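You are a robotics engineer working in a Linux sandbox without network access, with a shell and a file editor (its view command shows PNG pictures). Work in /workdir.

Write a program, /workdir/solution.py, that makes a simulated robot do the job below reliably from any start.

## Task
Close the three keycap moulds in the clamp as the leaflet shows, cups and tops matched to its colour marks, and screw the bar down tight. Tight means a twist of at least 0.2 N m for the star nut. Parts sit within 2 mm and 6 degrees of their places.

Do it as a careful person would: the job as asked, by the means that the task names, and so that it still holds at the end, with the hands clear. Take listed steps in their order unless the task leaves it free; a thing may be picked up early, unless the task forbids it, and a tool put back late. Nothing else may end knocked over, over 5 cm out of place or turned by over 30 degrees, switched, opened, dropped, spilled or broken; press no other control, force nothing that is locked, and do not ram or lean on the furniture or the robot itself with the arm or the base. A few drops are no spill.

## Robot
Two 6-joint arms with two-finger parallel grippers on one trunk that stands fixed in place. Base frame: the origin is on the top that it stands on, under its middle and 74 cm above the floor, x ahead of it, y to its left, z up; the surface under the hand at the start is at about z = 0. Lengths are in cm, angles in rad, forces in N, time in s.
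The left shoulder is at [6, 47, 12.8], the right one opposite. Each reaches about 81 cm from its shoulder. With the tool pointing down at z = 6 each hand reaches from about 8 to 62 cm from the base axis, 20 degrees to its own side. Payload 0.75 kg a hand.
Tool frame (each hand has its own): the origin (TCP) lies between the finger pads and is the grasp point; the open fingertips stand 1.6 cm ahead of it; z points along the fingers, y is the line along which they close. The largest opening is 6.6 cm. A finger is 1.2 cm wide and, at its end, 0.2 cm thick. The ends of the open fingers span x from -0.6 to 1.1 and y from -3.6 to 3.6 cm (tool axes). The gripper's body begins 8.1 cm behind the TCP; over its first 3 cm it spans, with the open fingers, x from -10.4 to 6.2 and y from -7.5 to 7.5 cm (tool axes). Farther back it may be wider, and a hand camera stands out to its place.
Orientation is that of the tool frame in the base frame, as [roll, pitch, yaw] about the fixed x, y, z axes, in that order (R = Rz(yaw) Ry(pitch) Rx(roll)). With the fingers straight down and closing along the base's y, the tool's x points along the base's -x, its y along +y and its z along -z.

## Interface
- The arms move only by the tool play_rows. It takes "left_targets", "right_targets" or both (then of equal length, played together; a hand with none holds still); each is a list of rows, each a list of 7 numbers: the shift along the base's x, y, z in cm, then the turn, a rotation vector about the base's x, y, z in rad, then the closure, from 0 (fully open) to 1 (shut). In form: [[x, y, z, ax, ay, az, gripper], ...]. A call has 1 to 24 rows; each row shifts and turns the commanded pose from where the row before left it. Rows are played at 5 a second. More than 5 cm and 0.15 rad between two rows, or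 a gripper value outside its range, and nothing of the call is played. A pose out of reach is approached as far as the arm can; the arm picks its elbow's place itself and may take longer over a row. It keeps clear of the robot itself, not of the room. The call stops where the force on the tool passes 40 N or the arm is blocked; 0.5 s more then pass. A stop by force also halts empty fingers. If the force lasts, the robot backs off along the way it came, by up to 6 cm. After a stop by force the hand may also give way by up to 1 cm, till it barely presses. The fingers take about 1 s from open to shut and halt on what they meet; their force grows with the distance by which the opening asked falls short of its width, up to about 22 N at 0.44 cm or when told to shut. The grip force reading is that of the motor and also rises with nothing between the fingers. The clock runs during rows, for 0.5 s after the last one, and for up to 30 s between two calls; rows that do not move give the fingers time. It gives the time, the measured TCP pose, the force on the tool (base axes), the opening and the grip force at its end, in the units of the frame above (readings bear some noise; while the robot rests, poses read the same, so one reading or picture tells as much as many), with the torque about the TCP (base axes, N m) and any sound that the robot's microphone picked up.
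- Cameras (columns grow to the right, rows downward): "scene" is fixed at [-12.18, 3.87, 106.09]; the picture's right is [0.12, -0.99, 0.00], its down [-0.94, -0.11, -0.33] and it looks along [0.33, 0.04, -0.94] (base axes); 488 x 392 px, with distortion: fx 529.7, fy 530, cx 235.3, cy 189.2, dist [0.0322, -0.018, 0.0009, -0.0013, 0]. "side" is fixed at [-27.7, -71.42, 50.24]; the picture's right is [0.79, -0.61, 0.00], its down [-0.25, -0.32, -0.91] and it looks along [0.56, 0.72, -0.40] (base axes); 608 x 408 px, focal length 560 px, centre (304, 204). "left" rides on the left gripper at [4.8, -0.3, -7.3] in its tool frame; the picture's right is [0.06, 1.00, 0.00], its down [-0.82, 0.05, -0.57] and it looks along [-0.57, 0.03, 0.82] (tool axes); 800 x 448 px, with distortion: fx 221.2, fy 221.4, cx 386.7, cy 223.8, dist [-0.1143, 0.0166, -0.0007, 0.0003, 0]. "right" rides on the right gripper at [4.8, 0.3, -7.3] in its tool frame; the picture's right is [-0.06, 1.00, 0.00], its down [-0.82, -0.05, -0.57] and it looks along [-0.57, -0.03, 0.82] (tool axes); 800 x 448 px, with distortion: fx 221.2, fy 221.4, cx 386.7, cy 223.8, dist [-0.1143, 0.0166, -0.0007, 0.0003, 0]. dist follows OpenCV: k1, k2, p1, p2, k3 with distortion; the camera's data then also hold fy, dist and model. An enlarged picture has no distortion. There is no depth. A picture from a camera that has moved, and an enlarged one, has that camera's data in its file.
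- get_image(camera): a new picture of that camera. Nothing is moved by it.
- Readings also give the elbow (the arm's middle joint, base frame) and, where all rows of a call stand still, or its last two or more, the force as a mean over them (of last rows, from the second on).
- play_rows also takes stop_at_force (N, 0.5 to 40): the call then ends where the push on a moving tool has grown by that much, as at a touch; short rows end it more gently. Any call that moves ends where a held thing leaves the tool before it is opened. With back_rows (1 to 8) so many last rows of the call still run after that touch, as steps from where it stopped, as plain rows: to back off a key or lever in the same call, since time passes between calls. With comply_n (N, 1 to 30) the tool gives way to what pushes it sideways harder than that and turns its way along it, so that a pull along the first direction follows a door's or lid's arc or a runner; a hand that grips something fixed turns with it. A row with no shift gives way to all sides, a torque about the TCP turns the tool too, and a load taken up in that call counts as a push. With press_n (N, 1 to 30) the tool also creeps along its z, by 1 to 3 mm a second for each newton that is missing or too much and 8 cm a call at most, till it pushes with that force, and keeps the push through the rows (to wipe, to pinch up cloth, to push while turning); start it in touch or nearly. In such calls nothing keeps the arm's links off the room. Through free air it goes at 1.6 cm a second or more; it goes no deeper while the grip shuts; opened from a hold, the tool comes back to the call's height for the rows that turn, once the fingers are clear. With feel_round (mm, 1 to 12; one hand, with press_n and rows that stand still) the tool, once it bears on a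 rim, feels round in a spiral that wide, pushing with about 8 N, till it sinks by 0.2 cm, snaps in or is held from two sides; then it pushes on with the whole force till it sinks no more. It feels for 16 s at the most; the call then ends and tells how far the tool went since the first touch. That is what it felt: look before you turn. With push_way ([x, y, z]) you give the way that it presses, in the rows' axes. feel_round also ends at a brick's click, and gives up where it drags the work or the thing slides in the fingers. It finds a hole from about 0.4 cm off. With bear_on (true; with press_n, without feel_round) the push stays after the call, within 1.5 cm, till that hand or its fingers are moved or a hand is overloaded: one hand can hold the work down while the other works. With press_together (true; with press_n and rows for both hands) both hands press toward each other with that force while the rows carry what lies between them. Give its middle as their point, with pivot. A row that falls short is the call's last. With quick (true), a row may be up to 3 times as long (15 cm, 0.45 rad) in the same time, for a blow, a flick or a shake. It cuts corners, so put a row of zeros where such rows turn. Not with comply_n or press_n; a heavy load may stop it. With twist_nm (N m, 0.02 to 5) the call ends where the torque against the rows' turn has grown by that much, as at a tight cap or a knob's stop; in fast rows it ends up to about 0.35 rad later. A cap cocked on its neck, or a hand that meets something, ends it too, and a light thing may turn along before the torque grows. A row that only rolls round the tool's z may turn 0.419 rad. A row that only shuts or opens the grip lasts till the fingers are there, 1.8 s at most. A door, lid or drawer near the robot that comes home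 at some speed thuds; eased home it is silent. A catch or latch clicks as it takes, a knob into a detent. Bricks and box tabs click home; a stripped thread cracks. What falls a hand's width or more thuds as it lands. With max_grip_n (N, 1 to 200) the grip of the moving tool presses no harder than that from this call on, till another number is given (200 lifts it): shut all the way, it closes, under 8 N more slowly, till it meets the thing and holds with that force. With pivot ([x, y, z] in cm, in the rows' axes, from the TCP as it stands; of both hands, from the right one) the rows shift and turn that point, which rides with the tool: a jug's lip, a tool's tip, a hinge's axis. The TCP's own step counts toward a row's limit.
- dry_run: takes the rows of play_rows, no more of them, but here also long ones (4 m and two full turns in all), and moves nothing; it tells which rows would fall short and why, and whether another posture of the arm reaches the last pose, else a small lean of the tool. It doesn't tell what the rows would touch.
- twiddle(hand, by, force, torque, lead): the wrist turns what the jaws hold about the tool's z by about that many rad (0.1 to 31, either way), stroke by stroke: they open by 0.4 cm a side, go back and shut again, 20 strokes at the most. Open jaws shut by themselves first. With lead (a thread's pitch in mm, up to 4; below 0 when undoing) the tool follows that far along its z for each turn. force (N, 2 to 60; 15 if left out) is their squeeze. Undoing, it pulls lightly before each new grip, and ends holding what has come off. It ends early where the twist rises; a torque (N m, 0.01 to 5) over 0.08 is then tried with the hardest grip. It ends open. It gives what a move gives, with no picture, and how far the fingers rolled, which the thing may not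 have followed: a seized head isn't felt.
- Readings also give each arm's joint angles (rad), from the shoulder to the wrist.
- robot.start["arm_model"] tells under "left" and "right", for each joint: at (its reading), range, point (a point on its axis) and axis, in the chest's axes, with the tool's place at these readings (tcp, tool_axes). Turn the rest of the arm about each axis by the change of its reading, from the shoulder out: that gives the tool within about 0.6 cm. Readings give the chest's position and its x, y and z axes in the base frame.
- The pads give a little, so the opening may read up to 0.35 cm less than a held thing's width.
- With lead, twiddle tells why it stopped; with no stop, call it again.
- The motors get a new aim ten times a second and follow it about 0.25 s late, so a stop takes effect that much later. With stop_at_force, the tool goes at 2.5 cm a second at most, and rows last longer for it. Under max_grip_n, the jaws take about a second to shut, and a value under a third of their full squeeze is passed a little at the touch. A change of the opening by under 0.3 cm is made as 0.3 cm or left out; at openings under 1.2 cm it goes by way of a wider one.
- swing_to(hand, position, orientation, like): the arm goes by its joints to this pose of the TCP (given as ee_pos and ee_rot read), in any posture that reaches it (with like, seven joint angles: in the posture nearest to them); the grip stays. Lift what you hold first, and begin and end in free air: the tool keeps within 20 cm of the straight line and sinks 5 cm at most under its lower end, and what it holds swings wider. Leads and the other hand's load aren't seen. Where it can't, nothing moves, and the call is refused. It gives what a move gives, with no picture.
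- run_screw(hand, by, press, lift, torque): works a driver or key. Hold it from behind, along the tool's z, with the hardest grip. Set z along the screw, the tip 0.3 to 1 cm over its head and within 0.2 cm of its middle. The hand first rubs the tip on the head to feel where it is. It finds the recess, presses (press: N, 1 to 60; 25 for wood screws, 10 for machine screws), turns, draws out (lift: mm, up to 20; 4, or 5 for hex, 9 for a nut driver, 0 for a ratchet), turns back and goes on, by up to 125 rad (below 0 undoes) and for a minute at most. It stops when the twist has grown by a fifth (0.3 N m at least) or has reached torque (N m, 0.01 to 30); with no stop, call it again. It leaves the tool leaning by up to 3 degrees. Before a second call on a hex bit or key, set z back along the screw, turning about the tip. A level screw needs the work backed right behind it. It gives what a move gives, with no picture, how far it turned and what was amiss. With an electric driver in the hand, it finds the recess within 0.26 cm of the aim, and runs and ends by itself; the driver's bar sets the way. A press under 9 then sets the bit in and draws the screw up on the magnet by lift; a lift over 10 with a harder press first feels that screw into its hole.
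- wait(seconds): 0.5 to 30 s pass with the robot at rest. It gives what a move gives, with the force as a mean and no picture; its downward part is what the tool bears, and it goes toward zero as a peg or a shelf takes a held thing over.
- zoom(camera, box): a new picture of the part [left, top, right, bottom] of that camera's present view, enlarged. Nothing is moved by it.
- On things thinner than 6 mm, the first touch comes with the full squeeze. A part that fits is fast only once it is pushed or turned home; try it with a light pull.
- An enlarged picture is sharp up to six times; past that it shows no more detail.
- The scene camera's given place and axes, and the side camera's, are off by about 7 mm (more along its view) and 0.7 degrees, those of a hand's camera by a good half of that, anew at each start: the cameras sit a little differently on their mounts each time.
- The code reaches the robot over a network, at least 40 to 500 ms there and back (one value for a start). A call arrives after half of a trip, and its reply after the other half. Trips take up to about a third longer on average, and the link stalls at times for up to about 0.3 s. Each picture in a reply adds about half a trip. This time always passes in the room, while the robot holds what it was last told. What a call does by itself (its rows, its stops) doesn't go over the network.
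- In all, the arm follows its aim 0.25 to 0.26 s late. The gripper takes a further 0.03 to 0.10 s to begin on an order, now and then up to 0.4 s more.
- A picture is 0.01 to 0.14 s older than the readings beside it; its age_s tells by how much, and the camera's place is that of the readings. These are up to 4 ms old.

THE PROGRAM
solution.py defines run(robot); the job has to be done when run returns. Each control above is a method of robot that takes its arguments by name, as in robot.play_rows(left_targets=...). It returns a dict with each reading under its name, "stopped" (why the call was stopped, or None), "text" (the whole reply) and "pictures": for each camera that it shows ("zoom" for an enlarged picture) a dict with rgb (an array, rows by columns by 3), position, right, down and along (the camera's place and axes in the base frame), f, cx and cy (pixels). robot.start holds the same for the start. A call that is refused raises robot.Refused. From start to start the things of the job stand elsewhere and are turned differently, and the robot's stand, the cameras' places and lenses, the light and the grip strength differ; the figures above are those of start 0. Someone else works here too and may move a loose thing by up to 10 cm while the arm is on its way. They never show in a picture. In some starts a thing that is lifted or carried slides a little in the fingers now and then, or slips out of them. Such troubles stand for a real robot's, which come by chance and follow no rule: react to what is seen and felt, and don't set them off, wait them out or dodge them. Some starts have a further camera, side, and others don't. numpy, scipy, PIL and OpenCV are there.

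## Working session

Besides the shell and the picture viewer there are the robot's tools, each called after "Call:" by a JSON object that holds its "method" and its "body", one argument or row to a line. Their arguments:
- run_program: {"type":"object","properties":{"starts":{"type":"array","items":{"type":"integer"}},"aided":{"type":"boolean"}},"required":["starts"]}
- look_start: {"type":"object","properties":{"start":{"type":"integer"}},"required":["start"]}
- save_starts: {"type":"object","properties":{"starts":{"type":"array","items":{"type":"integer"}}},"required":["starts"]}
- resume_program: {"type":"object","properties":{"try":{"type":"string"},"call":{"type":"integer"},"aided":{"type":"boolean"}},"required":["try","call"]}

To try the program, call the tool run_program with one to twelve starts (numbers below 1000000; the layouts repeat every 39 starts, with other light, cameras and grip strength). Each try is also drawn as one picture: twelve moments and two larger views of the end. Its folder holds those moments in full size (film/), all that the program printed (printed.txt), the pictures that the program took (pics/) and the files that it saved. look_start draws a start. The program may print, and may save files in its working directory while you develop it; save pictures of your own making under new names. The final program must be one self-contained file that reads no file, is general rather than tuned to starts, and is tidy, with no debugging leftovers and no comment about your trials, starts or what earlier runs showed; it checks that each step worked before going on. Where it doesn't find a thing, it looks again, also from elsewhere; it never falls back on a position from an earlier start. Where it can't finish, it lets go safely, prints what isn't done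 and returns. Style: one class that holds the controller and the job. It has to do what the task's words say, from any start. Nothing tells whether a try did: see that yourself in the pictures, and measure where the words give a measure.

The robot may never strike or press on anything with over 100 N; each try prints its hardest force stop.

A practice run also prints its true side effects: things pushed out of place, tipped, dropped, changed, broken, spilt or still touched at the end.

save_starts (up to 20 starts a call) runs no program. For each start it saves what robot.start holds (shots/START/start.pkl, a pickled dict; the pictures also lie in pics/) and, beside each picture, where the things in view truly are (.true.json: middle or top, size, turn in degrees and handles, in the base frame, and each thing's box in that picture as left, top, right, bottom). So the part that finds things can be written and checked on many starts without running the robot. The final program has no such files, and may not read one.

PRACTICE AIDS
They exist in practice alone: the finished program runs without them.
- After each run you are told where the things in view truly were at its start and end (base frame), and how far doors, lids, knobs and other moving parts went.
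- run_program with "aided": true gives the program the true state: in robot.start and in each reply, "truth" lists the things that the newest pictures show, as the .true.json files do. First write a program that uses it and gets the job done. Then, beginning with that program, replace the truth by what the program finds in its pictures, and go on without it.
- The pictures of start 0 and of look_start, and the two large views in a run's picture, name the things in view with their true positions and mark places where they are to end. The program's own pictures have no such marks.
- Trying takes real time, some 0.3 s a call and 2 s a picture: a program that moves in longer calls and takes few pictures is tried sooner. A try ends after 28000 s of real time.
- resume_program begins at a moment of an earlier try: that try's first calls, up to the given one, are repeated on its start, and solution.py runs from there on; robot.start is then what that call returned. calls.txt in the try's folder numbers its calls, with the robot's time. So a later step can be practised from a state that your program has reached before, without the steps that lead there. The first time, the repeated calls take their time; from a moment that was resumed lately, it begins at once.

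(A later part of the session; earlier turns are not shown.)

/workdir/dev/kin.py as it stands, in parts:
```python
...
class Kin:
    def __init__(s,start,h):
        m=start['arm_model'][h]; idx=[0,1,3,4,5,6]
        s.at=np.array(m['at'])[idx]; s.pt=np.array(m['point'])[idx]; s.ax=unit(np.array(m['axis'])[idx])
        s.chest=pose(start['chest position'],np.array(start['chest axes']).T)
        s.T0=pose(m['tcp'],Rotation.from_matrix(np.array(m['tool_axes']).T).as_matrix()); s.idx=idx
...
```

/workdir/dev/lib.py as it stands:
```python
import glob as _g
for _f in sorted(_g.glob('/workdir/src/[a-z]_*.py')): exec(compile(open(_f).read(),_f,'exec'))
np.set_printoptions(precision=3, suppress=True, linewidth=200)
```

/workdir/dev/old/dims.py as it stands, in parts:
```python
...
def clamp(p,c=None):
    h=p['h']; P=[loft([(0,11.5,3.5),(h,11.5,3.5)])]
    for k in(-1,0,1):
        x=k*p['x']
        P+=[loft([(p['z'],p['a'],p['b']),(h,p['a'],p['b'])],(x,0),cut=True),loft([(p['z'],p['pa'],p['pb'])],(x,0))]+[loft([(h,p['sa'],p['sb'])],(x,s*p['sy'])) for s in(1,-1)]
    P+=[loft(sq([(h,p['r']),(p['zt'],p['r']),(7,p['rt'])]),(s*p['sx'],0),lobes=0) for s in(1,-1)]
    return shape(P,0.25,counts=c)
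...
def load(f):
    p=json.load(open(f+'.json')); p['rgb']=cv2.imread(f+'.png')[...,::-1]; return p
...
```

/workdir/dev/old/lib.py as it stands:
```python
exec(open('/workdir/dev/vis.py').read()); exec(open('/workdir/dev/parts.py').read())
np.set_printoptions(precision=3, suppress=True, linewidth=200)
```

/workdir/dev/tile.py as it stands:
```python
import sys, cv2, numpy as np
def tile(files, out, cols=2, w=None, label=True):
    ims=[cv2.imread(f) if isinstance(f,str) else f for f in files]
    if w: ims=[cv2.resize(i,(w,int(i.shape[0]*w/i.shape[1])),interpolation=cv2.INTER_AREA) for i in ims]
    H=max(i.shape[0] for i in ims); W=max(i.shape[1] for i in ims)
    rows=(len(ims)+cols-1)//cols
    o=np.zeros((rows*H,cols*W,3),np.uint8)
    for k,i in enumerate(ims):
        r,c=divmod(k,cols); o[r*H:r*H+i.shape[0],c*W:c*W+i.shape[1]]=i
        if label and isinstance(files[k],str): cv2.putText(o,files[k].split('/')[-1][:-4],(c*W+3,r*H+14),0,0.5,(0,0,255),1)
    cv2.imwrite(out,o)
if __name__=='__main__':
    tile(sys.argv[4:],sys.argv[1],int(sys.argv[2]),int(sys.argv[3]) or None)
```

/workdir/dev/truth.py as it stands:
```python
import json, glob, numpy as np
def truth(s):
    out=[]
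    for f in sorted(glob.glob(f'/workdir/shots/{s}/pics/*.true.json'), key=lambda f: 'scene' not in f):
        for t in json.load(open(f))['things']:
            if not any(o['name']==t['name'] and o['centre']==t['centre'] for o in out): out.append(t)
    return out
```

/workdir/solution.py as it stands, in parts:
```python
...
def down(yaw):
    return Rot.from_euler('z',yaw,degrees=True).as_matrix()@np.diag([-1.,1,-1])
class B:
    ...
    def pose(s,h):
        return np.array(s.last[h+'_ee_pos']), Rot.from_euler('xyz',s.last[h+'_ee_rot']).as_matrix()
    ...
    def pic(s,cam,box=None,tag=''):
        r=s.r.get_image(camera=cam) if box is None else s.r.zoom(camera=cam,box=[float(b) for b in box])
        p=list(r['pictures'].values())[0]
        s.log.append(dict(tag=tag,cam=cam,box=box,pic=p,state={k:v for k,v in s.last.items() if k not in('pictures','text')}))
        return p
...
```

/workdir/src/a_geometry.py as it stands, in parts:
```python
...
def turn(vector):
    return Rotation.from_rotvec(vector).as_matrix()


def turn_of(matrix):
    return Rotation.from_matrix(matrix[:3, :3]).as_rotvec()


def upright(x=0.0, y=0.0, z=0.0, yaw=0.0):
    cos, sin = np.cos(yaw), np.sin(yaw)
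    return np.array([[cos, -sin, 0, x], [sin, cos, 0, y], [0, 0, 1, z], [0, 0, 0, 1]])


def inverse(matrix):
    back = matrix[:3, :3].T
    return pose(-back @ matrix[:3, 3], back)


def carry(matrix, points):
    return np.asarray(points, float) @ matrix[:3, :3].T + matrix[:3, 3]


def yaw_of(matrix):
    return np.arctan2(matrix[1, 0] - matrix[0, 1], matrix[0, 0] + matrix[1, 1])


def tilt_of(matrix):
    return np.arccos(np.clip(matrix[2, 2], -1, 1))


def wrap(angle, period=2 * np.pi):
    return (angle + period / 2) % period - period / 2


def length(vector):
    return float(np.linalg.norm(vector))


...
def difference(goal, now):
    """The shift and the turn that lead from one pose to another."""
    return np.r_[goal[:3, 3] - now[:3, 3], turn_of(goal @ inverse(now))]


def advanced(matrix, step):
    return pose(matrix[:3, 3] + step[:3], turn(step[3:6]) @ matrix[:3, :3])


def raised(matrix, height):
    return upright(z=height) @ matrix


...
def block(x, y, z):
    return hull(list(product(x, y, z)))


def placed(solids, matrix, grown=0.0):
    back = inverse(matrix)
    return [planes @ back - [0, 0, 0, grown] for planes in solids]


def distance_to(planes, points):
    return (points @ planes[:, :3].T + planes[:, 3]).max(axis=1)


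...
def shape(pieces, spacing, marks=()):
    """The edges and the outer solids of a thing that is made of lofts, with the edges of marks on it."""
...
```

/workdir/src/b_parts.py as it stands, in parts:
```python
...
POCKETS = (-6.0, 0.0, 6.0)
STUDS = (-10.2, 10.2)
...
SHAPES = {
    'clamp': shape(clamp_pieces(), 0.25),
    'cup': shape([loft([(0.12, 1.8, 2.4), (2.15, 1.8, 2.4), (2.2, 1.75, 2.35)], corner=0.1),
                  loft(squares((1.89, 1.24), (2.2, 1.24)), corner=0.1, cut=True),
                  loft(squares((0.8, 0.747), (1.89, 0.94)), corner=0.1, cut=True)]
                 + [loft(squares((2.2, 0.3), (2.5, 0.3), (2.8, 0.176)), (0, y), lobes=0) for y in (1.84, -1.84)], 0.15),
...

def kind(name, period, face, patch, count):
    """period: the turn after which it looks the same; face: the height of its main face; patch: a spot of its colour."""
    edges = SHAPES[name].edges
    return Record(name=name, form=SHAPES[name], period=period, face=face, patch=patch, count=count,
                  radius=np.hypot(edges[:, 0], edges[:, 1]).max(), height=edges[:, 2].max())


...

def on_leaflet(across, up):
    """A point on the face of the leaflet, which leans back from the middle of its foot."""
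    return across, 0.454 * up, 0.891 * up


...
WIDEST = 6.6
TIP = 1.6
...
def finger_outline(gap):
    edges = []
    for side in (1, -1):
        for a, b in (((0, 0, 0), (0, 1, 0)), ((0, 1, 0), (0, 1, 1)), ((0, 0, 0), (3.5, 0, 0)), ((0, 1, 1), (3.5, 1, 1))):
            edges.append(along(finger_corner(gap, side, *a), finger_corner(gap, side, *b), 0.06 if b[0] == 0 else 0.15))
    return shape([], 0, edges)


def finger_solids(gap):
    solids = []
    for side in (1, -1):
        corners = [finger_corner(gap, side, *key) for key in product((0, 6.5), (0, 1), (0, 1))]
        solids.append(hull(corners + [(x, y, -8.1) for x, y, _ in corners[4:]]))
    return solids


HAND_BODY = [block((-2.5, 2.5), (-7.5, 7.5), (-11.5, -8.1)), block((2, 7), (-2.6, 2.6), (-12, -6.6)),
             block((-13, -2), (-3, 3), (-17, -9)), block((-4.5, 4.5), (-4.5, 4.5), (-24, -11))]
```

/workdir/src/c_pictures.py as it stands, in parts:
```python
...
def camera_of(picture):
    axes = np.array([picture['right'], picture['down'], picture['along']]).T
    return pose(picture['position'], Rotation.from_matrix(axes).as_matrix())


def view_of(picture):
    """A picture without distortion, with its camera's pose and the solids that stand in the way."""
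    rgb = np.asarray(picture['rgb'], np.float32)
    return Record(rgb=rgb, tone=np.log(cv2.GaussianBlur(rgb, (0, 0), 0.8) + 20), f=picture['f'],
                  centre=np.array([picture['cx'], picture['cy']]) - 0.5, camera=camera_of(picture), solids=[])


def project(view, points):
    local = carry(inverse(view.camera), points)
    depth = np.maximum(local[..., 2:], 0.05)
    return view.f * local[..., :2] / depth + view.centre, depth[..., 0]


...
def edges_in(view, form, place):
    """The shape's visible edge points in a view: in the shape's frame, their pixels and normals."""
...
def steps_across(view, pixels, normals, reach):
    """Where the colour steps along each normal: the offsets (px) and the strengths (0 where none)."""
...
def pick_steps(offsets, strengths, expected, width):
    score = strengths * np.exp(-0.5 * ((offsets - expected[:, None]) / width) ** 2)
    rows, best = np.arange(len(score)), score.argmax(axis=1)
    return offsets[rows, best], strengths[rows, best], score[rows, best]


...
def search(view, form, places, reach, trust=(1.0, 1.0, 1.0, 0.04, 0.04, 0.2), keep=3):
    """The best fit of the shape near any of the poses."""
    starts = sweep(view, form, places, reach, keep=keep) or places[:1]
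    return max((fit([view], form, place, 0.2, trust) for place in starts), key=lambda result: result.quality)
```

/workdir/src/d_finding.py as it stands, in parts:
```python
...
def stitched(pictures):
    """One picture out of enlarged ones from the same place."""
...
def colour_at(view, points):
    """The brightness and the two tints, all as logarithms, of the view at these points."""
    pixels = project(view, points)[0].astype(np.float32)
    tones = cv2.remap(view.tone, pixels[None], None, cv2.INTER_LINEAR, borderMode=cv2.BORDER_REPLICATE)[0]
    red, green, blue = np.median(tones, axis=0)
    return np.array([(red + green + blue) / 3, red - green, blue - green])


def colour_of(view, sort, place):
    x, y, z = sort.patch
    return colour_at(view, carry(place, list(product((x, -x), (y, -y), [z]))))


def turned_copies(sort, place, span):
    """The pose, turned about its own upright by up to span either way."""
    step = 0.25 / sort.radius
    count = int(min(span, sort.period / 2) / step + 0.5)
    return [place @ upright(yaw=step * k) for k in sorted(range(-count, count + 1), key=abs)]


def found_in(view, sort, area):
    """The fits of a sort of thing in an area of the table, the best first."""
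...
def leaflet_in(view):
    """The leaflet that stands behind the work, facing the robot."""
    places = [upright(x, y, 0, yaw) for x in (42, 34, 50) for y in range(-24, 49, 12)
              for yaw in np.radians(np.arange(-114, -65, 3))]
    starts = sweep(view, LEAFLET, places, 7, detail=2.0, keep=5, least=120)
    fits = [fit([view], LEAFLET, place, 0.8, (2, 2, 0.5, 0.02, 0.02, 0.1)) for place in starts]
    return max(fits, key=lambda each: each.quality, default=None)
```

```bash
cd /workdir; python3 - <<'E'
s=open('src/b_parts.py').read()
a=s.index('def kind('); b=s.index('def on_leaflet')
s=s[:a]+'''def sort_of(name, **facts):
    edges = SHAPES[name].edges
    return Record(name=name, form=SHAPES[name], radius=np.hypot(edges[:, 0], edges[:, 1]).max(),
                  height=edges[:, 2].max(), **facts)


# period: the turn after which it looks the same; face: the height of its main face; patch: a spot that shows its
# colour; tips: how high the fingertips take it; widths: across its y and its x; seat: its height on what bears it;
# entry: how far above the seat it first meets that.
SORTS = {each.name: each for each in (
    sort_of('clamp', period=np.pi, face=1.2, patch=(3.0, 1.0, 1.2)),
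    sort_of('cup', period=np.pi, face=2.2, patch=(1.5, 1.8, 2.2), tips=1.0, widths=(4.8, 3.6), seat=0.62, entry=0.58),
    sort_of('core', period=np.pi / 2, face=1.0, patch=(0.37, 0.37, 2.3), tips=1.25, widths=(1.3,), seat=1.11, entry=1.09),
    sort_of('top', period=np.pi, face=1.6, patch=(1.3, 1.4, 1.6), tips=0.4, widths=(4.8, 3.6), seat=2.2, entry=1.21),
    sort_of('bar', period=np.pi, face=1.0, patch=(5.0, 0.7, 1.0), tips=0.25, widths=(3.0,), seat=4.42, entry=2.58),
    sort_of('nut', period=np.pi / 3, face=1.3, patch=(0.6, 0.6, 1.3), tips=0.35, widths=(2.8,), seat=7.0, entry=0.0))}


'''+s[b:]
s=s.replace("SHAPES[name].edges\n    return Record(name=name, form=SHAPES[name], radius","SHAPES[name].edges\n    return Record(name=name, form=SHAPES[name], radius")
s=s.rstrip()+'''


def grip_on(sort, quarter=0, lean=0.0):
    """How the tool stands on a part: turned by quarters and leaning about the line along which it closes."""
    off_axis = 0.0 if sort.name == 'nut' else 0.34
    tool = (upright(z=sort.tips + 0.4 * abs(np.sin(lean)), yaw=quarter * np.pi / 2)
            @ pose(rotation=turn((0, np.pi + lean, 0))) @ pose((-off_axis, 0, -TIP)))
    width = sort.widths[quarter % len(sort.widths)]
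    return Record(tool=tool, width=width, opening=min(width + 1.5, WIDEST), lean=lean, quarter=quarter)


# ---------------------------------------------------------------- the arm

WRIST = 20.0
LINKS = (30.6, 30.0)
ROLL_LIMIT = 2.85


def joint_effects(model, angles):
    """How each joint shifts and turns the tool, per rad, at these readings."""
    frame, pivots, axes = np.eye(4), [], []
    for point, axis, change in zip(np.array(model['point']), np.array(model['axis']), np.subtract(angles, model['at'])):
        if axis.any():
            pivots.append(carry(frame, point))
            axes.append(frame[:3, :3] @ axis)
            rotation = turn(axis * change)
            frame = frame @ pose(point - rotation @ point, rotation)
    return np.vstack([np.cross(axes, carry(frame, model['tcp']) - pivots).T, np.transpose(axes)])


def heading(shoulder, point):
    return np.arctan2(point[1] - shoulder[1], point[0] - shoulder[0])


def stretch(shoulder, tool):
    return length(carry(tool, (0, 0, -WRIST)) - shoulder)


DOWN = pose(rotation=np.diag([-1.0, 1.0, -1.0]))


def roll(shoulder, tool):
    """How far the hand is rolled out of the plane of its arm."""
    return wrap(yaw_of(tool @ DOWN) - heading(shoulder, carry(tool, (0, 0, -WRIST))))


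def forearm(shoulder, tool):
    """The pose whose x leads from the wrist to the elbow."""
    wrist = carry(tool, (0, 0, -WRIST))
    span = min(length(wrist - shoulder), sum(LINKS) - 0.1)
    bend = np.arccos(np.clip((span ** 2 + LINKS[1] ** 2 - LINKS[0] ** 2) / (2 * span * LINKS[1]), -1, 1))
    slope = bend + np.arcsin(np.clip((shoulder[2] - wrist[2]) / span, -1, 1))
    return upright(*wrist, heading(wrist, shoulder)) @ pose(rotation=turn((0, -slope, 0)))


FOREARM = [block((-3, LINKS[1]), (-4, 4), (-4, 4))]


def sweep_between(shoulder, start, end, step=3.0, swing=0.13):
    """Poses on the straight way between two, rolling the way round that the wrist allows."""
    rolls = roll(shoulder, start), roll(shoulder, end)
    leans = [turn_of(upright(yaw=-yaw_of(each @ DOWN)) @ each @ DOWN) for each in (start, end)]
    headings = [heading(shoulder, carry(each, (0, 0, -WRIST))) for each in (start, end)]
    yaw = rolls[1] - rolls[0] + wrap(headings[1] - headings[0])
    count = int(max(length(end[:3, 3] - start[:3, 3]) / step, (abs(yaw) + length(leans[1] - leans[0])) / swing)) + 1
    poses = []
    for share in np.arange(1, count + 1) / count:
        tilted = pose(rotation=turn(leans[0] + share * (leans[1] - leans[0]))) @ DOWN
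        position = start[:3, 3] + share * (end[:3, 3] - start[:3, 3])
        poses.append(upright(*position, yaw_of(start @ DOWN) + share * yaw) @ tilted)
    return poses


def post(centre, radius, heights):
    angles = np.arange(0, 2 * np.pi, 1.5 / radius)
    return [(centre[0] + radius * np.cos(a), centre[1] + radius * np.sin(a), z) for a in angles for z in heights]


'''
open('src/b_parts.py','w').write(s)
E
sed -i 's/KINDS/SORTS/g' dev/t_spot.py
cat > src/e_job.py <<'E'


# ---------------------------------------------------------------- the controller and the job

FRICTION = np.array([0.005, 0.011, 0.005, 0.005, 0.004, 0.005])
TABLE = (0, 56, -52, 52)
LEVEL = (1.0, 1.0, 1.0, 0.035, 0.035, 0.2)


class MouldCloser:
    def __init__(self, robot):
        self.robot = robot
        self.reading = robot.start
        self.arms = [self.arm_from(robot.start, 'left'), self.arm_from(robot.start, 'right')]
        self.scene = {key: value for key, value in robot.start['pictures']['scene'].items()}
        self.scene_shift = np.zeros(3)
        self.leaflet = None
        self.clamp = self.thing('clamp')
        self.cups = [self.thing('cup', self.clamp, x) for x in POCKETS]
        self.cores = [self.thing('core', cup) for cup in self.cups]
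        self.tops = [self.thing('top', cup) for cup in self.cups]
        self.bar = self.thing('bar', self.clamp)
        self.nuts = [self.thing('nut', self.clamp, x) for x in STUDS]
        self.parts = [*self.cups, *self.cores, *self.tops, self.bar, *self.nuts]

    @staticmethod
    def thing(name, bearer=None, x=0.0):
        return Record(sort=SORTS[name], bearer=bearer, x=x, place=None, tint=np.zeros(2), seated=False)

    def arm_from(self, start, name):
        model, picture = start['arm_model'][name], start['pictures'][name]
        arm = Record(name=name, model=model, lens=picture, error=np.zeros(6), rest=np.zeros(6), lag=np.zeros(6),
                     shoulder=np.add(start['chest position'], model['point'][1]), closure=0.0, load=None, hold=None)
        arm.given_mount = arm.mount = inverse(self.read(arm)) @ camera_of(picture)
        return arm

    # ------------------------------------------------------------ moving

    def read(self, arm):
        angles = self.reading[f'{arm.name}_ee_rot']
        return pose(self.reading[f'{arm.name}_ee_pos'], Rotation.from_euler('xyz', angles).as_matrix())

    def gap(self, arm):
        return self.reading[f'{arm.name}_finger_gap']

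    def arm_axes(self, arm):
        return np.kron(np.eye(2), turn((0, 0, heading(arm.shoulder, self.read(arm)[:3, 3]))))

    def tool(self, arm, read=None):
        """Where the tool truly is: the reading, with the error that the hand's camera has shown."""
        return advanced(self.read(arm) if read is None else read, self.arm_axes(arm) @ arm.error)

    def effects(self, arm):
        return joint_effects(arm.model, self.reading[f'{arm.name}_joint angles'])

    def play(self, arm, steps, **options):
        """Plays the steps, and follows on which side of its friction each joint is left. Tells why it stopped."""
        rows = []
        for step in steps:
            wanted = arm.rest + step
            row = np.r_[wanted[:3].round(2), wanted[3:].round(3)]
            arm.rest = wanted - row
            rows.append([*map(float, row), arm.closure])
        for first in range(0, len(rows), 24):
            self.reading = self.robot.play_rows(**{f'{arm.name}_targets': rows[first:first + 24]}, **options)
            if self.reading['stopped']:
                arm.lag = np.zeros(6)
                return self.reading['stopped']
        to_joints = np.linalg.pinv(self.effects(arm))
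        for step in steps:
            arm.lag = np.clip(arm.lag + to_joints @ step, -FRICTION, FRICTION)
        return None

    def nudge(self, arm, error, pace=1.5, **options):
        """Moves the tool by a short step, and each joint that takes part through its friction first."""
        effects = self.effects(arm)
        change = np.linalg.solve(effects, error)
        slack = effects @ np.where(abs(change) > 0.0006, np.sign(change) * FRICTION - arm.lag, 0)
        count = int(max(length(error[:3]) / pace, length(error[3:]) / 0.08)) + 1
        steps = [error / count + slack * (row == 0) for row in range(count)]
        return self.play(arm, steps + [np.zeros(6)], **options)

    def steer(self, arm, goal, side=0.1, height=0.15, angle=0.012, tries=6):
        """Brings the tool to a pose nearby. Tells whether it got within the given distances."""
        for attempt in range(tries + 1):
            error = difference(goal, self.tool(arm))
            good = length(error[:2]) < side, abs(error[2]) < height, length(error[3:]) < angle
            if all(good) or attempt == tries:
                return all(good)
            if good[1]:
                error[2] = 0
            if good[2]:
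                effects = self.effects(arm)[:, :3]
                error = effects @ np.linalg.solve(effects[:3], error[:3])
            if self.nudge(arm, error):
                return False

    def set_gap(self, arm, gap, **options):
        arm.closure = float(np.clip(1 - gap / WIDEST, 0, 1))
        self.play(arm, [np.zeros(6)] * 2, **options)

    def follow(self, arm, poses):
        steps = [difference(b, a) for a, b in zip([self.tool(arm)] + poses, poses)]
        return self.play(arm, steps)

    # ------------------------------------------------------------ keeping clear

    def obstacles(self, without=()):
        """Points on all that the hands must not meet."""
        points = [post((0, 0), 5.2, (1, 3)), post((0, 0), 3.5, range(5, 40, 2))]
        for arm in self.arms:
            points += [post(arm.shoulder, 10.5, (2,)), post(arm.shoulder, 7, range(4, 17, 3))]
        if self.leaflet is not None:
            face = [on_leaflet(x, up) for x in np.arange(21, -46, -1.5) for up in np.arange(0, 30.1, 1.5)]
            back = [(21, 19.3 - y * 0.43, z) for x, y, z in face if x == 21]
            points.append(carry(self.leaflet, face + back))
        for thing in self.lying(without):
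            points.append(carry(thing.place, thing.sort.form.edges[::2, :3]))
            if thing is self.clamp:
                points.append(carry(thing.place, [(x, 0, z) for x in STUDS for z in np.arange(1.2, 7, 0.4)]))
        return np.vstack(points)

    def lying(self, without=()):
        left_out = [*without, *(arm.load for arm in self.arms)]
        return [thing for thing in [self.clamp, *self.parts]
                if thing.place is not None and not any(thing is other for other in left_out)]

    @staticmethod
    def room(arm, tool, solids, points):
        """The least distances from the points: of the given solids (tool frame), and of the hand's body and forearm."""
        local = carry(inverse(tool), points)
        near = local[np.linalg.norm(local, axis=1) < 27]
        upper = carry(inverse(forearm(arm.shoulder, tool)), points[points[:, 2] > 17])
        bulk = [distance_to(planes, near).min(initial=9) for planes in HAND_BODY]
        return (min(distance_to(planes, near).min(initial=9) for planes in solids),
                min(*bulk, distance_to(FOREARM[0], upper).min(initial=9)))

    def carried(self, arm):
        solids = finger_solids(self.gap(arm))
        return solids + placed(arm.load.sort.form.solids, arm.hold) if arm.load else solids

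    def route(self, arm, goal):
        """The poses of the best way to the goal: up, across, if need be by way of the open table, and down."""
        start, points, solids = self.tool(arm), self.obstacles(), self.carried(arm)
        middle = (start[:3, 3] + goal[:3, 3]) / 2
        detours = [[], [(19, np.clip(middle[1], -28, 28))], [(28, np.clip(middle[1], -35, 35))]]
        options = []
        for height, detour in product((0, 8, 11, 14, 20, 28), detours):
            ends = [raised(each, max(0, height - each[2, 3])) for each in (start, goal)]
            stops = [pose((x, y, max(end[2, 3] for end in ends)), end[:3, :3]) for x, y in detour for end in ends]
            legs = [start, ends[0], *stops, ends[1], goal]
            poses = [each for a, b in zip(legs, legs[1:]) if length(difference(b, a)) > 1e-3
                     for each in sweep_between(arm.shoulder, a, b)]
            options.append((len(poses) * 0.02 + height * 0.03 * bool(arm.load), poses))
        best = Record(cost=np.inf, poses=[goal])
        for cost, poses in sorted(options, key=lambda option: option[0]):
            worst = 0.0
            for each in poses[:-1]:
                if cost + worst >= best.cost:
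                    break
                room = min(*self.room(arm, each, solids, points), each[2, 3] - 4 + 9 * (poses[0][0, 3] == each[0, 3]))
                worst = max(worst, 2 * (2.5 - room), 5 * (stretch(arm.shoulder, each) - 59),
                            16 - length(each[:2, 3] - arm.shoulder[:2]))
            if cost + worst < best.cost:
                best = Record(cost=cost + worst, poses=poses)
        return best.poses

    def travel(self, arm, goal):
        stopped = self.follow(arm, self.route(arm, goal))
        if stopped:
            raise RuntimeError(f'the {arm.name} hand was stopped on its way: {stopped}')
        self.steer(arm, goal, 0.4, 0.4, 0.03, tries=2)

    @staticmethod
    def parking(arm):
        return upright(22, arm.shoulder[1] * 1.19, 25) @ DOWN

    def park(self, arm):
        if length(difference(self.parking(arm), self.tool(arm))[:3]) > 4:
            self.travel(arm, self.parking(arm))

    # ------------------------------------------------------------ looking

    def look(self, arm, points=None):
        """An enlarged picture of the hand's camera that shows these points, or all that it sees."""
        lens = arm.lens
        size = np.array(lens['rgb'].shape[1::-1], float)
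        low, high = np.zeros(2), size
        if points is not None:
            local = carry(inverse(self.tool(arm) @ arm.mount), points)
            ray = local[:, :2] / np.maximum(local[:, 2:], 0.45 * np.linalg.norm(local, axis=1, keepdims=True))
            square = (ray ** 2).sum(axis=1, keepdims=True)
            pixels = lens['f'] * ray * (1 + lens['dist'][0] * square + lens['dist'][1] * square ** 2)
            pixels = np.clip(pixels + [lens['cx'], lens['cy']], 0, size)
            half = size * np.clip((np.ptp(pixels, axis=0) / size).max(), 1 / 5, 1) / 2
            middle = np.clip((pixels.min(axis=0) + pixels.max(axis=0)) / 2, half, size - half)
            low, high = middle - half, middle + half
        view = view_of(self.robot.zoom(camera=arm.name, box=[*map(float, low), *map(float, high)])['pictures']['zoom'])
        view.read = view.camera @ inverse(arm.given_mount)
        view.camera = self.tool(arm, view.read) @ arm.mount
        return view

    def screen(self, arm, view, thing):
        """Tells the view what may hide the thing: the fingers, what they hold and the other things."""
        tool = self.tool(arm, view.read)
        view.camera = tool @ arm.mount
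        view.solids = placed(finger_solids(self.gap(arm)), tool, 0.08)
        if arm.load and arm.load is not thing:
            view.solids += placed(arm.load.sort.form.solids, tool @ arm.hold, 0.08)
        for other in self.lying([thing, thing.bearer, self.clamp]):
            if length(other.place[:3, 3] - tool[:3, 3]) < 18 + other.sort.radius:
                view.solids += placed(other.sort.form.solids, other.place, 0.04)
        if thing.place is not None and thing.bearer is not None and not arm.load is thing:
            for bearer in (thing.bearer, self.clamp):
                if bearer.place is not None:
                    view.solids += placed(bearer.sort.form.solids, bearer.place, -0.05)
        return view

    @staticmethod
    def surroundings(thing, margin, place=None):
        """The corners of a box round a thing."""
        edges = thing.sort.form.edges[:, :3]
        corners = list(product(*zip(edges.min(axis=0) - [margin, margin, 0], edges.max(axis=0) + [margin, margin, 0])))
        return carry(thing.place if place is None else place, corners)

    def calibrate(self, arm):
        """Finds where the hand's camera truly sits, from how it sees the fingers."""
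        self.play(arm, [np.zeros(6)] * 3)
        picture = self.robot.zoom(camera=arm.name, box=[250, 130, 550, 298])['pictures']['zoom']
        view = view_of(picture)
        view.camera = arm.given_mount = inverse(self.read(arm)) @ view.camera
        offsets = product(sorted(np.arange(-1.6, 1.7, 0.2), key=abs), (0, -0.7, 0.7), (0, -0.7, 0.7))
        places = [pose(view.camera[:3, :3] @ (x, y, z)) for z, x, y in offsets]
        fingers = search(view, finger_outline(self.gap(arm)), places, 0.45, (0.6, 0.6, 0.6, 0.007, 0.007, 0.007))
        arm.mount = inverse(fingers.place) @ arm.given_mount
        return fingers.quality > 0.75

    def scene_view(self, area=TABLE):
        """The scene camera's picture of an area of the table, enlarged piece by piece."""
        whole = view_of(self.scene)
        whole.camera[:3, 3] += self.scene_shift
        grid = [(x, y, 0) for x in np.linspace(*area[:2], 15) for y in np.linspace(*area[2:], 27)]
        pixels, depth = project(whole, grid)
        size = np.array(whole.rgb.shape[1::-1], float)
        pixels = np.clip(pixels, 0, size)
        piece = size * min(whole.f / np.median(depth) / 13, 1)
        first = np.minimum(pixels.min(axis=0), size - piece)
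        last = np.maximum(pixels.max(axis=0) - piece, first)
        counts = np.ceil((last - first) / (piece - 4)).astype(int) + 1
        pictures = []
        for corner in product(*(np.linspace(a, b, n) for a, b, n in zip(first, last, counts))):
            if ((pixels >= corner) & (pixels <= corner + piece)).all(axis=1).any():
                box = [*map(float, corner), *map(float, corner + piece)]
                pictures.append(self.robot.zoom(camera='scene', box=box)['pictures']['zoom'])
        view = view_of(stitched(pictures))
        view.camera[:3, 3] += self.scene_shift
        return view

    def could_be(self, thing, view, found):
        """Whether what was found has the thing's colour and stands where no other thing is."""
        for other in self.lying([thing]):
            centre = carry(inverse(other.place), found.place[:3, 3])
            if distance_to(other.sort.form.solids[0], np.array([[*centre[:2], 0.4]]))[0] < 0.8:
                return False
        brightness, *tint = colour_of(view, thing.sort, found.place)
        if thing.sort.name in ('core', 'nut') and (brightness > 5.0) != (thing.sort.name == 'core'):
            return False
        if thing.sort.name == 'top' and fit([view], SHAPES['cup'], found.place, 0.5).quality > 0.72:
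            return False
        return thing is self.clamp or length(tint - thing.tint) < 0.4

    def discover(self, view, area=TABLE):
        """Takes from the view the places of the things that are missing."""
        for sort in SORTS.values():
            missing = [thing for thing in [self.clamp, *self.parts] if thing.sort is sort and thing.place is None]
            if not missing or self.clamp.place is None and sort.name != 'clamp':
                continue
            for found in found_in(view, sort, area):
                thing = next((thing for thing in missing
                              if thing.place is None and found.quality > 0.68 and self.could_be(thing, view, found)), None)
                if thing:
                    thing.place = upright(*found.place[:2, 3], 0, yaw_of(found.place))
                    if thing is self.clamp:
                        self.read_marks(view, found.place)

    def read_marks(self, view, place):
        for cup, top in zip(self.cups, self.tops):
            patch = list(product((cup.x - 0.6, cup.x + 0.6), (-1, 0, 1), [0.62]))
            cup.tint = top.tint = colour_at(view, carry(place, patch))[1:]

    def level(self, arm, view, place, height):
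        """Takes the error of the readings from a thing that stands upright at a known height. Gives its true pose."""
        tool = self.tool(arm, view.read)
        relative = inverse(tool) @ place
        correction = np.r_[0, 0, 0, np.cross(place[:3, 2], (0, 0, 1))]
        correction[2] = height - (advanced(tool, correction) @ relative)[2, 3]
        arm.error += self.arm_axes(arm).T @ correction
        place = self.tool(arm, view.read) @ relative
        return upright(*place[:3, 3], yaw_of(place))

    def put(self, thing, place):
        """Notes a new place of a thing, and of what sits on it."""
        for part in self.parts:
            if part.seated and part.bearer is thing:
                self.put(part, place @ inverse(thing.place) @ part.place)
        thing.place = place

    def sight(self, arm, thing, reach, span=0.2, view=None):
        """Looks at a thing that stands on the table, up to reach cm from where it was. Tells whether it is there."""
        view = self.screen(arm, view or self.look(arm, self.surroundings(thing, reach + 0.4)), thing)
        found = search(view, thing.sort.form, turned_copies(thing.sort, thing.place, span), reach, LEVEL)
        self.note('sight', view, thing, found)
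        if found.quality < 0.6 or found.count < 60 or tilt_of(found.place) > 0.15:
            return False
        self.put(thing, self.level(arm, view, found.place, 0.0))
        return True

    def note(self, *args):
        pass
E
cat > dev/devtail.py <<'E'


# ================================================================ development only
import pickle, time, sys, os
np.set_printoptions(precision=3, suppress=True, linewidth=200)
def _overlay(view, items, r=10):
    im=np.ascontiguousarray(view.rgb.astype(np.uint8)[...,::-1])
    for form,place in items:
        pts,px,nm=edges_in(view,form,place)
        if len(px)==0: continue
        off,st=steps_across(view,px,nm,5)
        o,s,sc=pick_steps(off,st,np.zeros(len(px)),1.3)
        for p,q in zip(px,sc):
            cv2.circle(im,tuple(np.rint(p*8).astype(int)),r,(0,255,0) if q>0.4 else (0,0,255),-1,cv2.LINE_AA,3)
    return im
class Counter:
    def __init__(s,robot): s.r=robot; s.n=0; s.start=robot.start; s.Refused=robot.Refused
    def __getattr__(s,k):
        f=getattr(s.r,k)
        def g(**kw):
            s.n+=1; return f(**kw)
        return g
def six(M): return np.r_[M[:3,3],np.degrees(turn_of(M))].round(2)
class Dev(MouldCloser):
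    def log(s,*a):
        with open('log.txt','a') as f: print(f'[{s.robot.n} t={s.reading["time"]:.0f}]',*a,file=f)
    def note(s,tag,view=None,thing=None,found=None,*more):
        if found is None: return s.log(tag,*[x for x in (view,thing,*more) if x is not None])
        s.k=getattr(s,'k',0)+1
        s.log(f'#{s.k}',tag,thing.sort.name,six(found.place),f'q={found.quality:.2f} n={found.count}',(found.spread*[10,10,10,57,57,57]).round(2),*more)
        os.makedirs('ov',exist_ok=True); cv2.imwrite(f'ov/{s.k:03d}_{tag}_{thing.sort.name}.jpg',_overlay(view,[(thing.sort.form,found.place)]))
    def checkpoint(s,name):
        d={k:v for k,v in s.__dict__.items() if k!='robot'}
        pickle.dump(d,open(f'ck_{name}.pkl','wb')); s.log('checkpoint',name)
    @classmethod
    def restore(cls,robot,path):
        s=cls.__new__(cls); s.__dict__.update(pickle.load(open(path,'rb'))); s.robot=robot
        for t in [s.clamp,*s.parts]: t.sort=SORTS[t.sort.name]
        if 'left_ee_pos' in robot.start: s.reading=robot.start
        return s
E
cat > dev/build.sh <<'E'
#!/bin/bash
# build.sh [experiment file]
cd /workdir
if [ -n "$1" ]; then cat src/[a-y]_*.py dev/devtail.py "$1" > solution.py; else cat src/[a-z]_*.py > solution.py; fi
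python3 -m py_compile solution.py
E
chmod +x dev/build.sh
cat > dev/x1.py <<'E'
def run(robot):
    s=Dev(Counter(robot))
    for arm in s.arms:
        t=s.tool(arm); via=upright(min(t[0,3],28),t[1,3],25)@DOWN
        s.follow(arm,sweep_between(arm.shoulder,t,via)+sweep_between(arm.shoulder,via,s.parking(arm)))
        s.log('calibrated',s.calibrate(arm),six(arm.mount@inverse(arm.given_mount)))
    v=s.scene_view(); s.discover(v); s.leaflet=leaflet_in(v).place
    for t in [s.clamp,*s.parts]: s.log(t.sort.name,None if t.place is None else six(t.place),t.tint)
    s.checkpoint('survey')
    arm=s.arms[0]; cup=s.cups[0]
    s.travel(arm,upright(*s.clamp.place[:2,3]+[-3,8],16)@DOWN)
    s.log(s.sight(arm,s.clamp,3,0.06),arm.error)
    g=grip_on(cup.sort,0); goal=min((cup.place@grip_on(cup.sort,q).tool for q in(0,2)),key=lambda T:abs(roll(arm.shoulder,T)))
    s.travel(arm,raised(goal,7)); s.log(s.sight(arm,cup,3),arm.error)
    goal=min((cup.place@grip_on(cup.sort,q).tool for q in(0,2)),key=lambda T:abs(roll(arm.shoulder,T)))
    s.steer(arm,raised(goal,2.5),0.2,0.3); s.log(s.sight(arm,cup,0.6,0),arm.error)
    s.travel(arm,upright(24,2,12)@DOWN)
    rng=np.random.default_rng(0); base=s.tool(arm); play=s.nudge
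    for i in range(14):
        goal=advanced(base,np.r_[rng.normal(size=3)*[.25,.25,.4],rng.normal(size=3)*0.01]); E=[]
        def nudge(a,e,**k):
            r=play(a,e,**k); E.append((difference(goal,s.tool(a))[:3]*10).round(1).tolist()); return r
        s.nudge=nudge
        s.log(s.steer(arm,goal,0.04,0.1,0.015,tries=10),E)
E
dev/build.sh dev/x1.py
```

```text
(no output)
```

Call:
{"method": "run_program", "body": {
  "starts": [0]
}}

```text
start 0: the program ran to its end; ended at 147 s after 101 calls; force stops 0; side effects: none; picture: runs/013_start0/film.png
truly, at the start (base frame, cm): mould clamp middle [22.4, 1.2, 3.5], turned -83.0 degrees; mould cup middle [14.8, 19.9, 1.4], turned 65.0 degrees; mould cup middle [25.2, 21.3, 1.4], turned 45.0 degrees; mould cup middle [30.7, 34.8, 1.4], turned 29.0 degrees; stem core middle [8.3, -0.5, 1.2], turned 116.0 degrees; stem core middle [6.0, 11.1, 1.2], turned 48.0 degrees; stem core middle [13.4, -16.3, 1.2], turned 111.0 degrees; mould top middle [13.9, -25.1, 0.8], turned -84.0 degrees; mould top middle [39.1, -17.4, 0.8], turned -39.0 degrees; mould top middle [23.4, -16.9, 0.8], turned -98.0 degrees; pressure bar middle [32.6, 6.7, 0.5], turned -92.0 degrees; star nut middle [12.1, 8.0, 0.7], turned 99.0 degrees; star nut middle [43.6, -30.4, 0.7], turned -6.0 degrees; mould leaflet middle [47.8, 19.9, 13.3], turned -94.0 degrees; green t-shirt middle [69.6, -30.0, 0.2], its own corners (two of the hem, then the upper outer ends) [[87.9, -16.5, 0.2], [87.8, -43.4, 0.5], [60.9, -50.9, 0.3], [60.9, -9.1, 0.3]], the middle of its top edge [53.6, -30.0, 0.2], 100% lying open; volume knob middle [34.2, 45.1, 0.8], turned -90.0 degrees
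truly, at the end (base frame, cm): mould clamp middle [22.4, 1.2, 3.5], turned -83.0 degrees; mould cup middle [14.8, 19.9, 1.4], turned 65.0 degrees; mould cup middle [25.2, 21.3, 1.4], turned 45.0 degrees; mould cup middle [30.7, 34.8, 1.4], turned 29.0 degrees; stem core middle [8.3, -0.5, 1.2], turned 116.0 degrees; stem core middle [6.0, 11.1, 1.2], turned 48.0 degrees; stem core middle [13.4, -16.3, 1.2], turned 111.0 degrees; mould top middle [13.9, -25.1, 0.8], turned -84.0 degrees; mould top middle [39.1, -17.4, 0.8], turned -39.0 degrees; mould top middle [23.4, -16.9, 0.8], turned -98.0 degrees; pressure bar middle [32.6, 6.7, 0.5], turned -92.0 degrees; star nut middle [12.1, 8.0, 0.7], turned 99.0 degrees; star nut middle [43.6, -30.4, 0.7], turned -6.0 degrees; mould leaflet middle [47.8, 19.9, 13.3], turned -94.0 degrees; pad switch middle [19.8, 45.1, 0.8], turned -94.0 degrees; pad keycap middle [29.4, 45.1, 0.6], turned -88.0 degrees
```

```bash
cd /workdir/runs/013_start0; cat log.txt; cat printed.txt; head -30 calls.txt | cut -c1-150; python3 ../../dev/tile.py /workdir/dev/t.png 3 640 ov/*
```

```text
[3 t=6] calibrated True [ 0.28 -0.19 -1.01 -0.01  0.17 -0.11]
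[6 t=12] calibrated True [-0.11 -0.28  0.17  0.03  0.08  0.06]
[15 t=12] clamp [24.77  1.99  0.    0.    0.   97.06] [0. 0.]
[15 t=12] cup [27.35 22.08  0.    0.    0.   44.97] [ 0.041 -0.474]
[15 t=12] cup [16.96 20.6   0.    0.    0.   65.67] [-0.381  0.22 ]
[15 t=12] cup [32.77 35.61  0.    0.    0.   30.16] [0.293 0.112]
[15 t=12] core [10.55  0.2   0.    0.    0.   26.05] [0. 0.]
[15 t=12] core [ 8.22 11.78  0.    0.    0.   48.63] [0. 0.]
[15 t=12] core [ 15.78 -15.45   0.     0.     0.    21.68] [0. 0.]
[15 t=12] top [ 16.31 -24.23   0.     0.     0.    95.96] [ 0.041 -0.474]
[15 t=12] top [ 25.8  -16.06   0.     0.     0.    82.36] [-0.381  0.22 ]
[15 t=12] top [ 41.65 -16.46   0.     0.     0.   141.42] [0.293 0.112]
[15 t=12] bar [34.84  7.58  0.    0.    0.   88.49] [0. 0.]
[15 t=12] nut [14.3   8.71  0.    0.    0.   39.34] [0. 0.]
[15 t=12] nut [ 46.15 -29.47   0.     0.     0.    -1.88] [0. 0.]
[15 t=12] checkpoint survey
[18 t=30] #1 sight clamp [22.78 -1.08 -1.74 -2.07  0.12 94.95] q=0.40 n=1163 [0.24 0.39 0.74 0.42 0.32 0.13]
[18 t=30] False [0. 0. 0. 0. 0. 0.]
[21 t=37] #2 sight cup [25.19 20.62 -0.01 -1.71 -0.32 42.79] q=0.80 n=610 [0.22 0.21 0.41 0.54 0.51 0.34]
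[21 t=37] True [0.    0.    0.007 0.004 0.029 0.   ]
[23 t=40] #3 sight cup [25.01 20.75 -0.01 -0.46 -0.18 42.96] q=0.79 n=598 [0.09 0.11 0.14 0.28 0.26 0.15]
[23 t=40] True [0.    0.    0.013 0.003 0.038 0.   ]
[28 t=51] True [[0.4, -0.4, 1.3], [0.4, -0.4, 0.9], [0.2, 0.1, 0.7]]
[36 t=61] True [[-0.8, 0.7, -3.2], [-0.7, -0.1, 1.0], [-0.1, -0.3, 1.2], [-0.3, -0.8, 1.2], [0.4, 1.3, -2.3], [-1.3, 0.4, -1.0], [-0.5, -0.1, 0.1], [0.4, -0.0, 0.2]]
[40 t=66] True [[0.9, 0.1, 0.1], [1.0, -0.1, 1.6], [-0.4, 0.2, -0.6], [-0.1, 0.4, -0.6]]
[50 t=79] False [[-0.6, -2.5, -0.2], [0.8, -0.5, 0.1], [0.5, 0.0, 0.3], [-0.1, 2.7, 0.8], [0.1, 0.2, 0.7], [0.3, -2.0, 0.9], [-0.5, -0.1, 2.3], [-0.4, 1.0, -0.6], [-0.3, 0.8, -1.7], [0.5, -0.8, 1.5]]
[56 t=87] True [[-1.2, 0.8, -2.1], [1.8, 1.0, 0.0], [0.3, -0.5, -0.3], [-0.0, 0.7, -0.3], [0.3, -1.0, 0.0], [-0.0, -0.4, 0.1]]
[59 t=91] True [[-1.1, -1.9, -0.2], [-0.9, 0.1, -0.1], [-0.0, 0.3, 0.1]]
[65 t=99] True [[-0.9, -0.3, 0.7], [1.7, -0.3, 0.3], [-0.9, 1.1, 0.3], [0.2, 0.2, -1.5], [0.7, -0.2, -1.0], [-0.0, -0.0, 0.7]]
[68 t=103] True [[-0.3, 2.2, 0.3], [0.6, 0.2, 0.1], [-0.3, 0.1, -0.2]]
[70 t=106] True [[-0.2, 0.4, 0.1], [0.0, -0.1, 0.0]]
[80 t=119] False [[1.9, -2.5, 0.6], [-1.8, -1.8, 0.7], [1.8, 0.5, 1.1], [-2.3, 1.4, -2.6], [1.2, 0.5, 1.4], [-1.1, -1.3, 1.2], [1.4, 1.0, -1.0], [-1.0, -0.0, -1.1], [-0.1, -0.2, 1.1], [0.4, -0.7, 1.2]]
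[84 t=124] True [[0.4, 0.5, -0.2], [0.3, 0.1, -1.0], [-0.3, 0.5, 0.7], [0.0, -0.0, 0.6]]
[90 t=132] True [[-2.4, 1.0, -1.2], [0.9, 0.0, 0.3], [0.4, -0.5, 1.4], [-0.2, -0.6, 0.4], [0.1, 0.4, -0.7], [0.2, 0.1, -0.8]]
[99 t=144] True [[1.5, -1.2, 0.4], [-2.3, 0.7, -0.3], [0.9, 0.8, -0.8], [-0.7, -1.0, -0.1], [1.6, -0.1, 0.2], [-0.8, 0.4, -0.7], [-0.9, 0.7, -1.0], [0.5, -0.1, 0.9], [0.3, -0.0, 0.9]]
[101 t=146] True [[1.3, 1.4, -0.4], [-0.4, 0.0, -0.3]]
1 4.7 s play_rows
2 6.3 s play_rows
3 6.8 s zoom
4 11.0 s play_rows
5 12.4 s play_rows
6 12.8 s zoom
7 13.5 s zoom
8 14.1 s zoom
9 14.7 s zoom
10 15.2 s zoom
11 15.8 s zoom
12 16.3 s zoom
13 16.9 s zoom
14 17.4 s zoom
15 18.0 s zoom
16 28.6 s play_rows
17 29.9 s play_rows
18 30.3 s zoom
19 35.6 s play_rows
20 36.9 s play_rows
21 37.3 s zoom
22 39.5 s play_rows
23 39.9 s zoom
24 45.4 s play_rows
25 46.9 s play_rows
26 48.2 s play_rows
27 49.5 s play_rows
28 50.8 s play_rows
29 52.2 s play_rows
30 53.4 s play_rows
```

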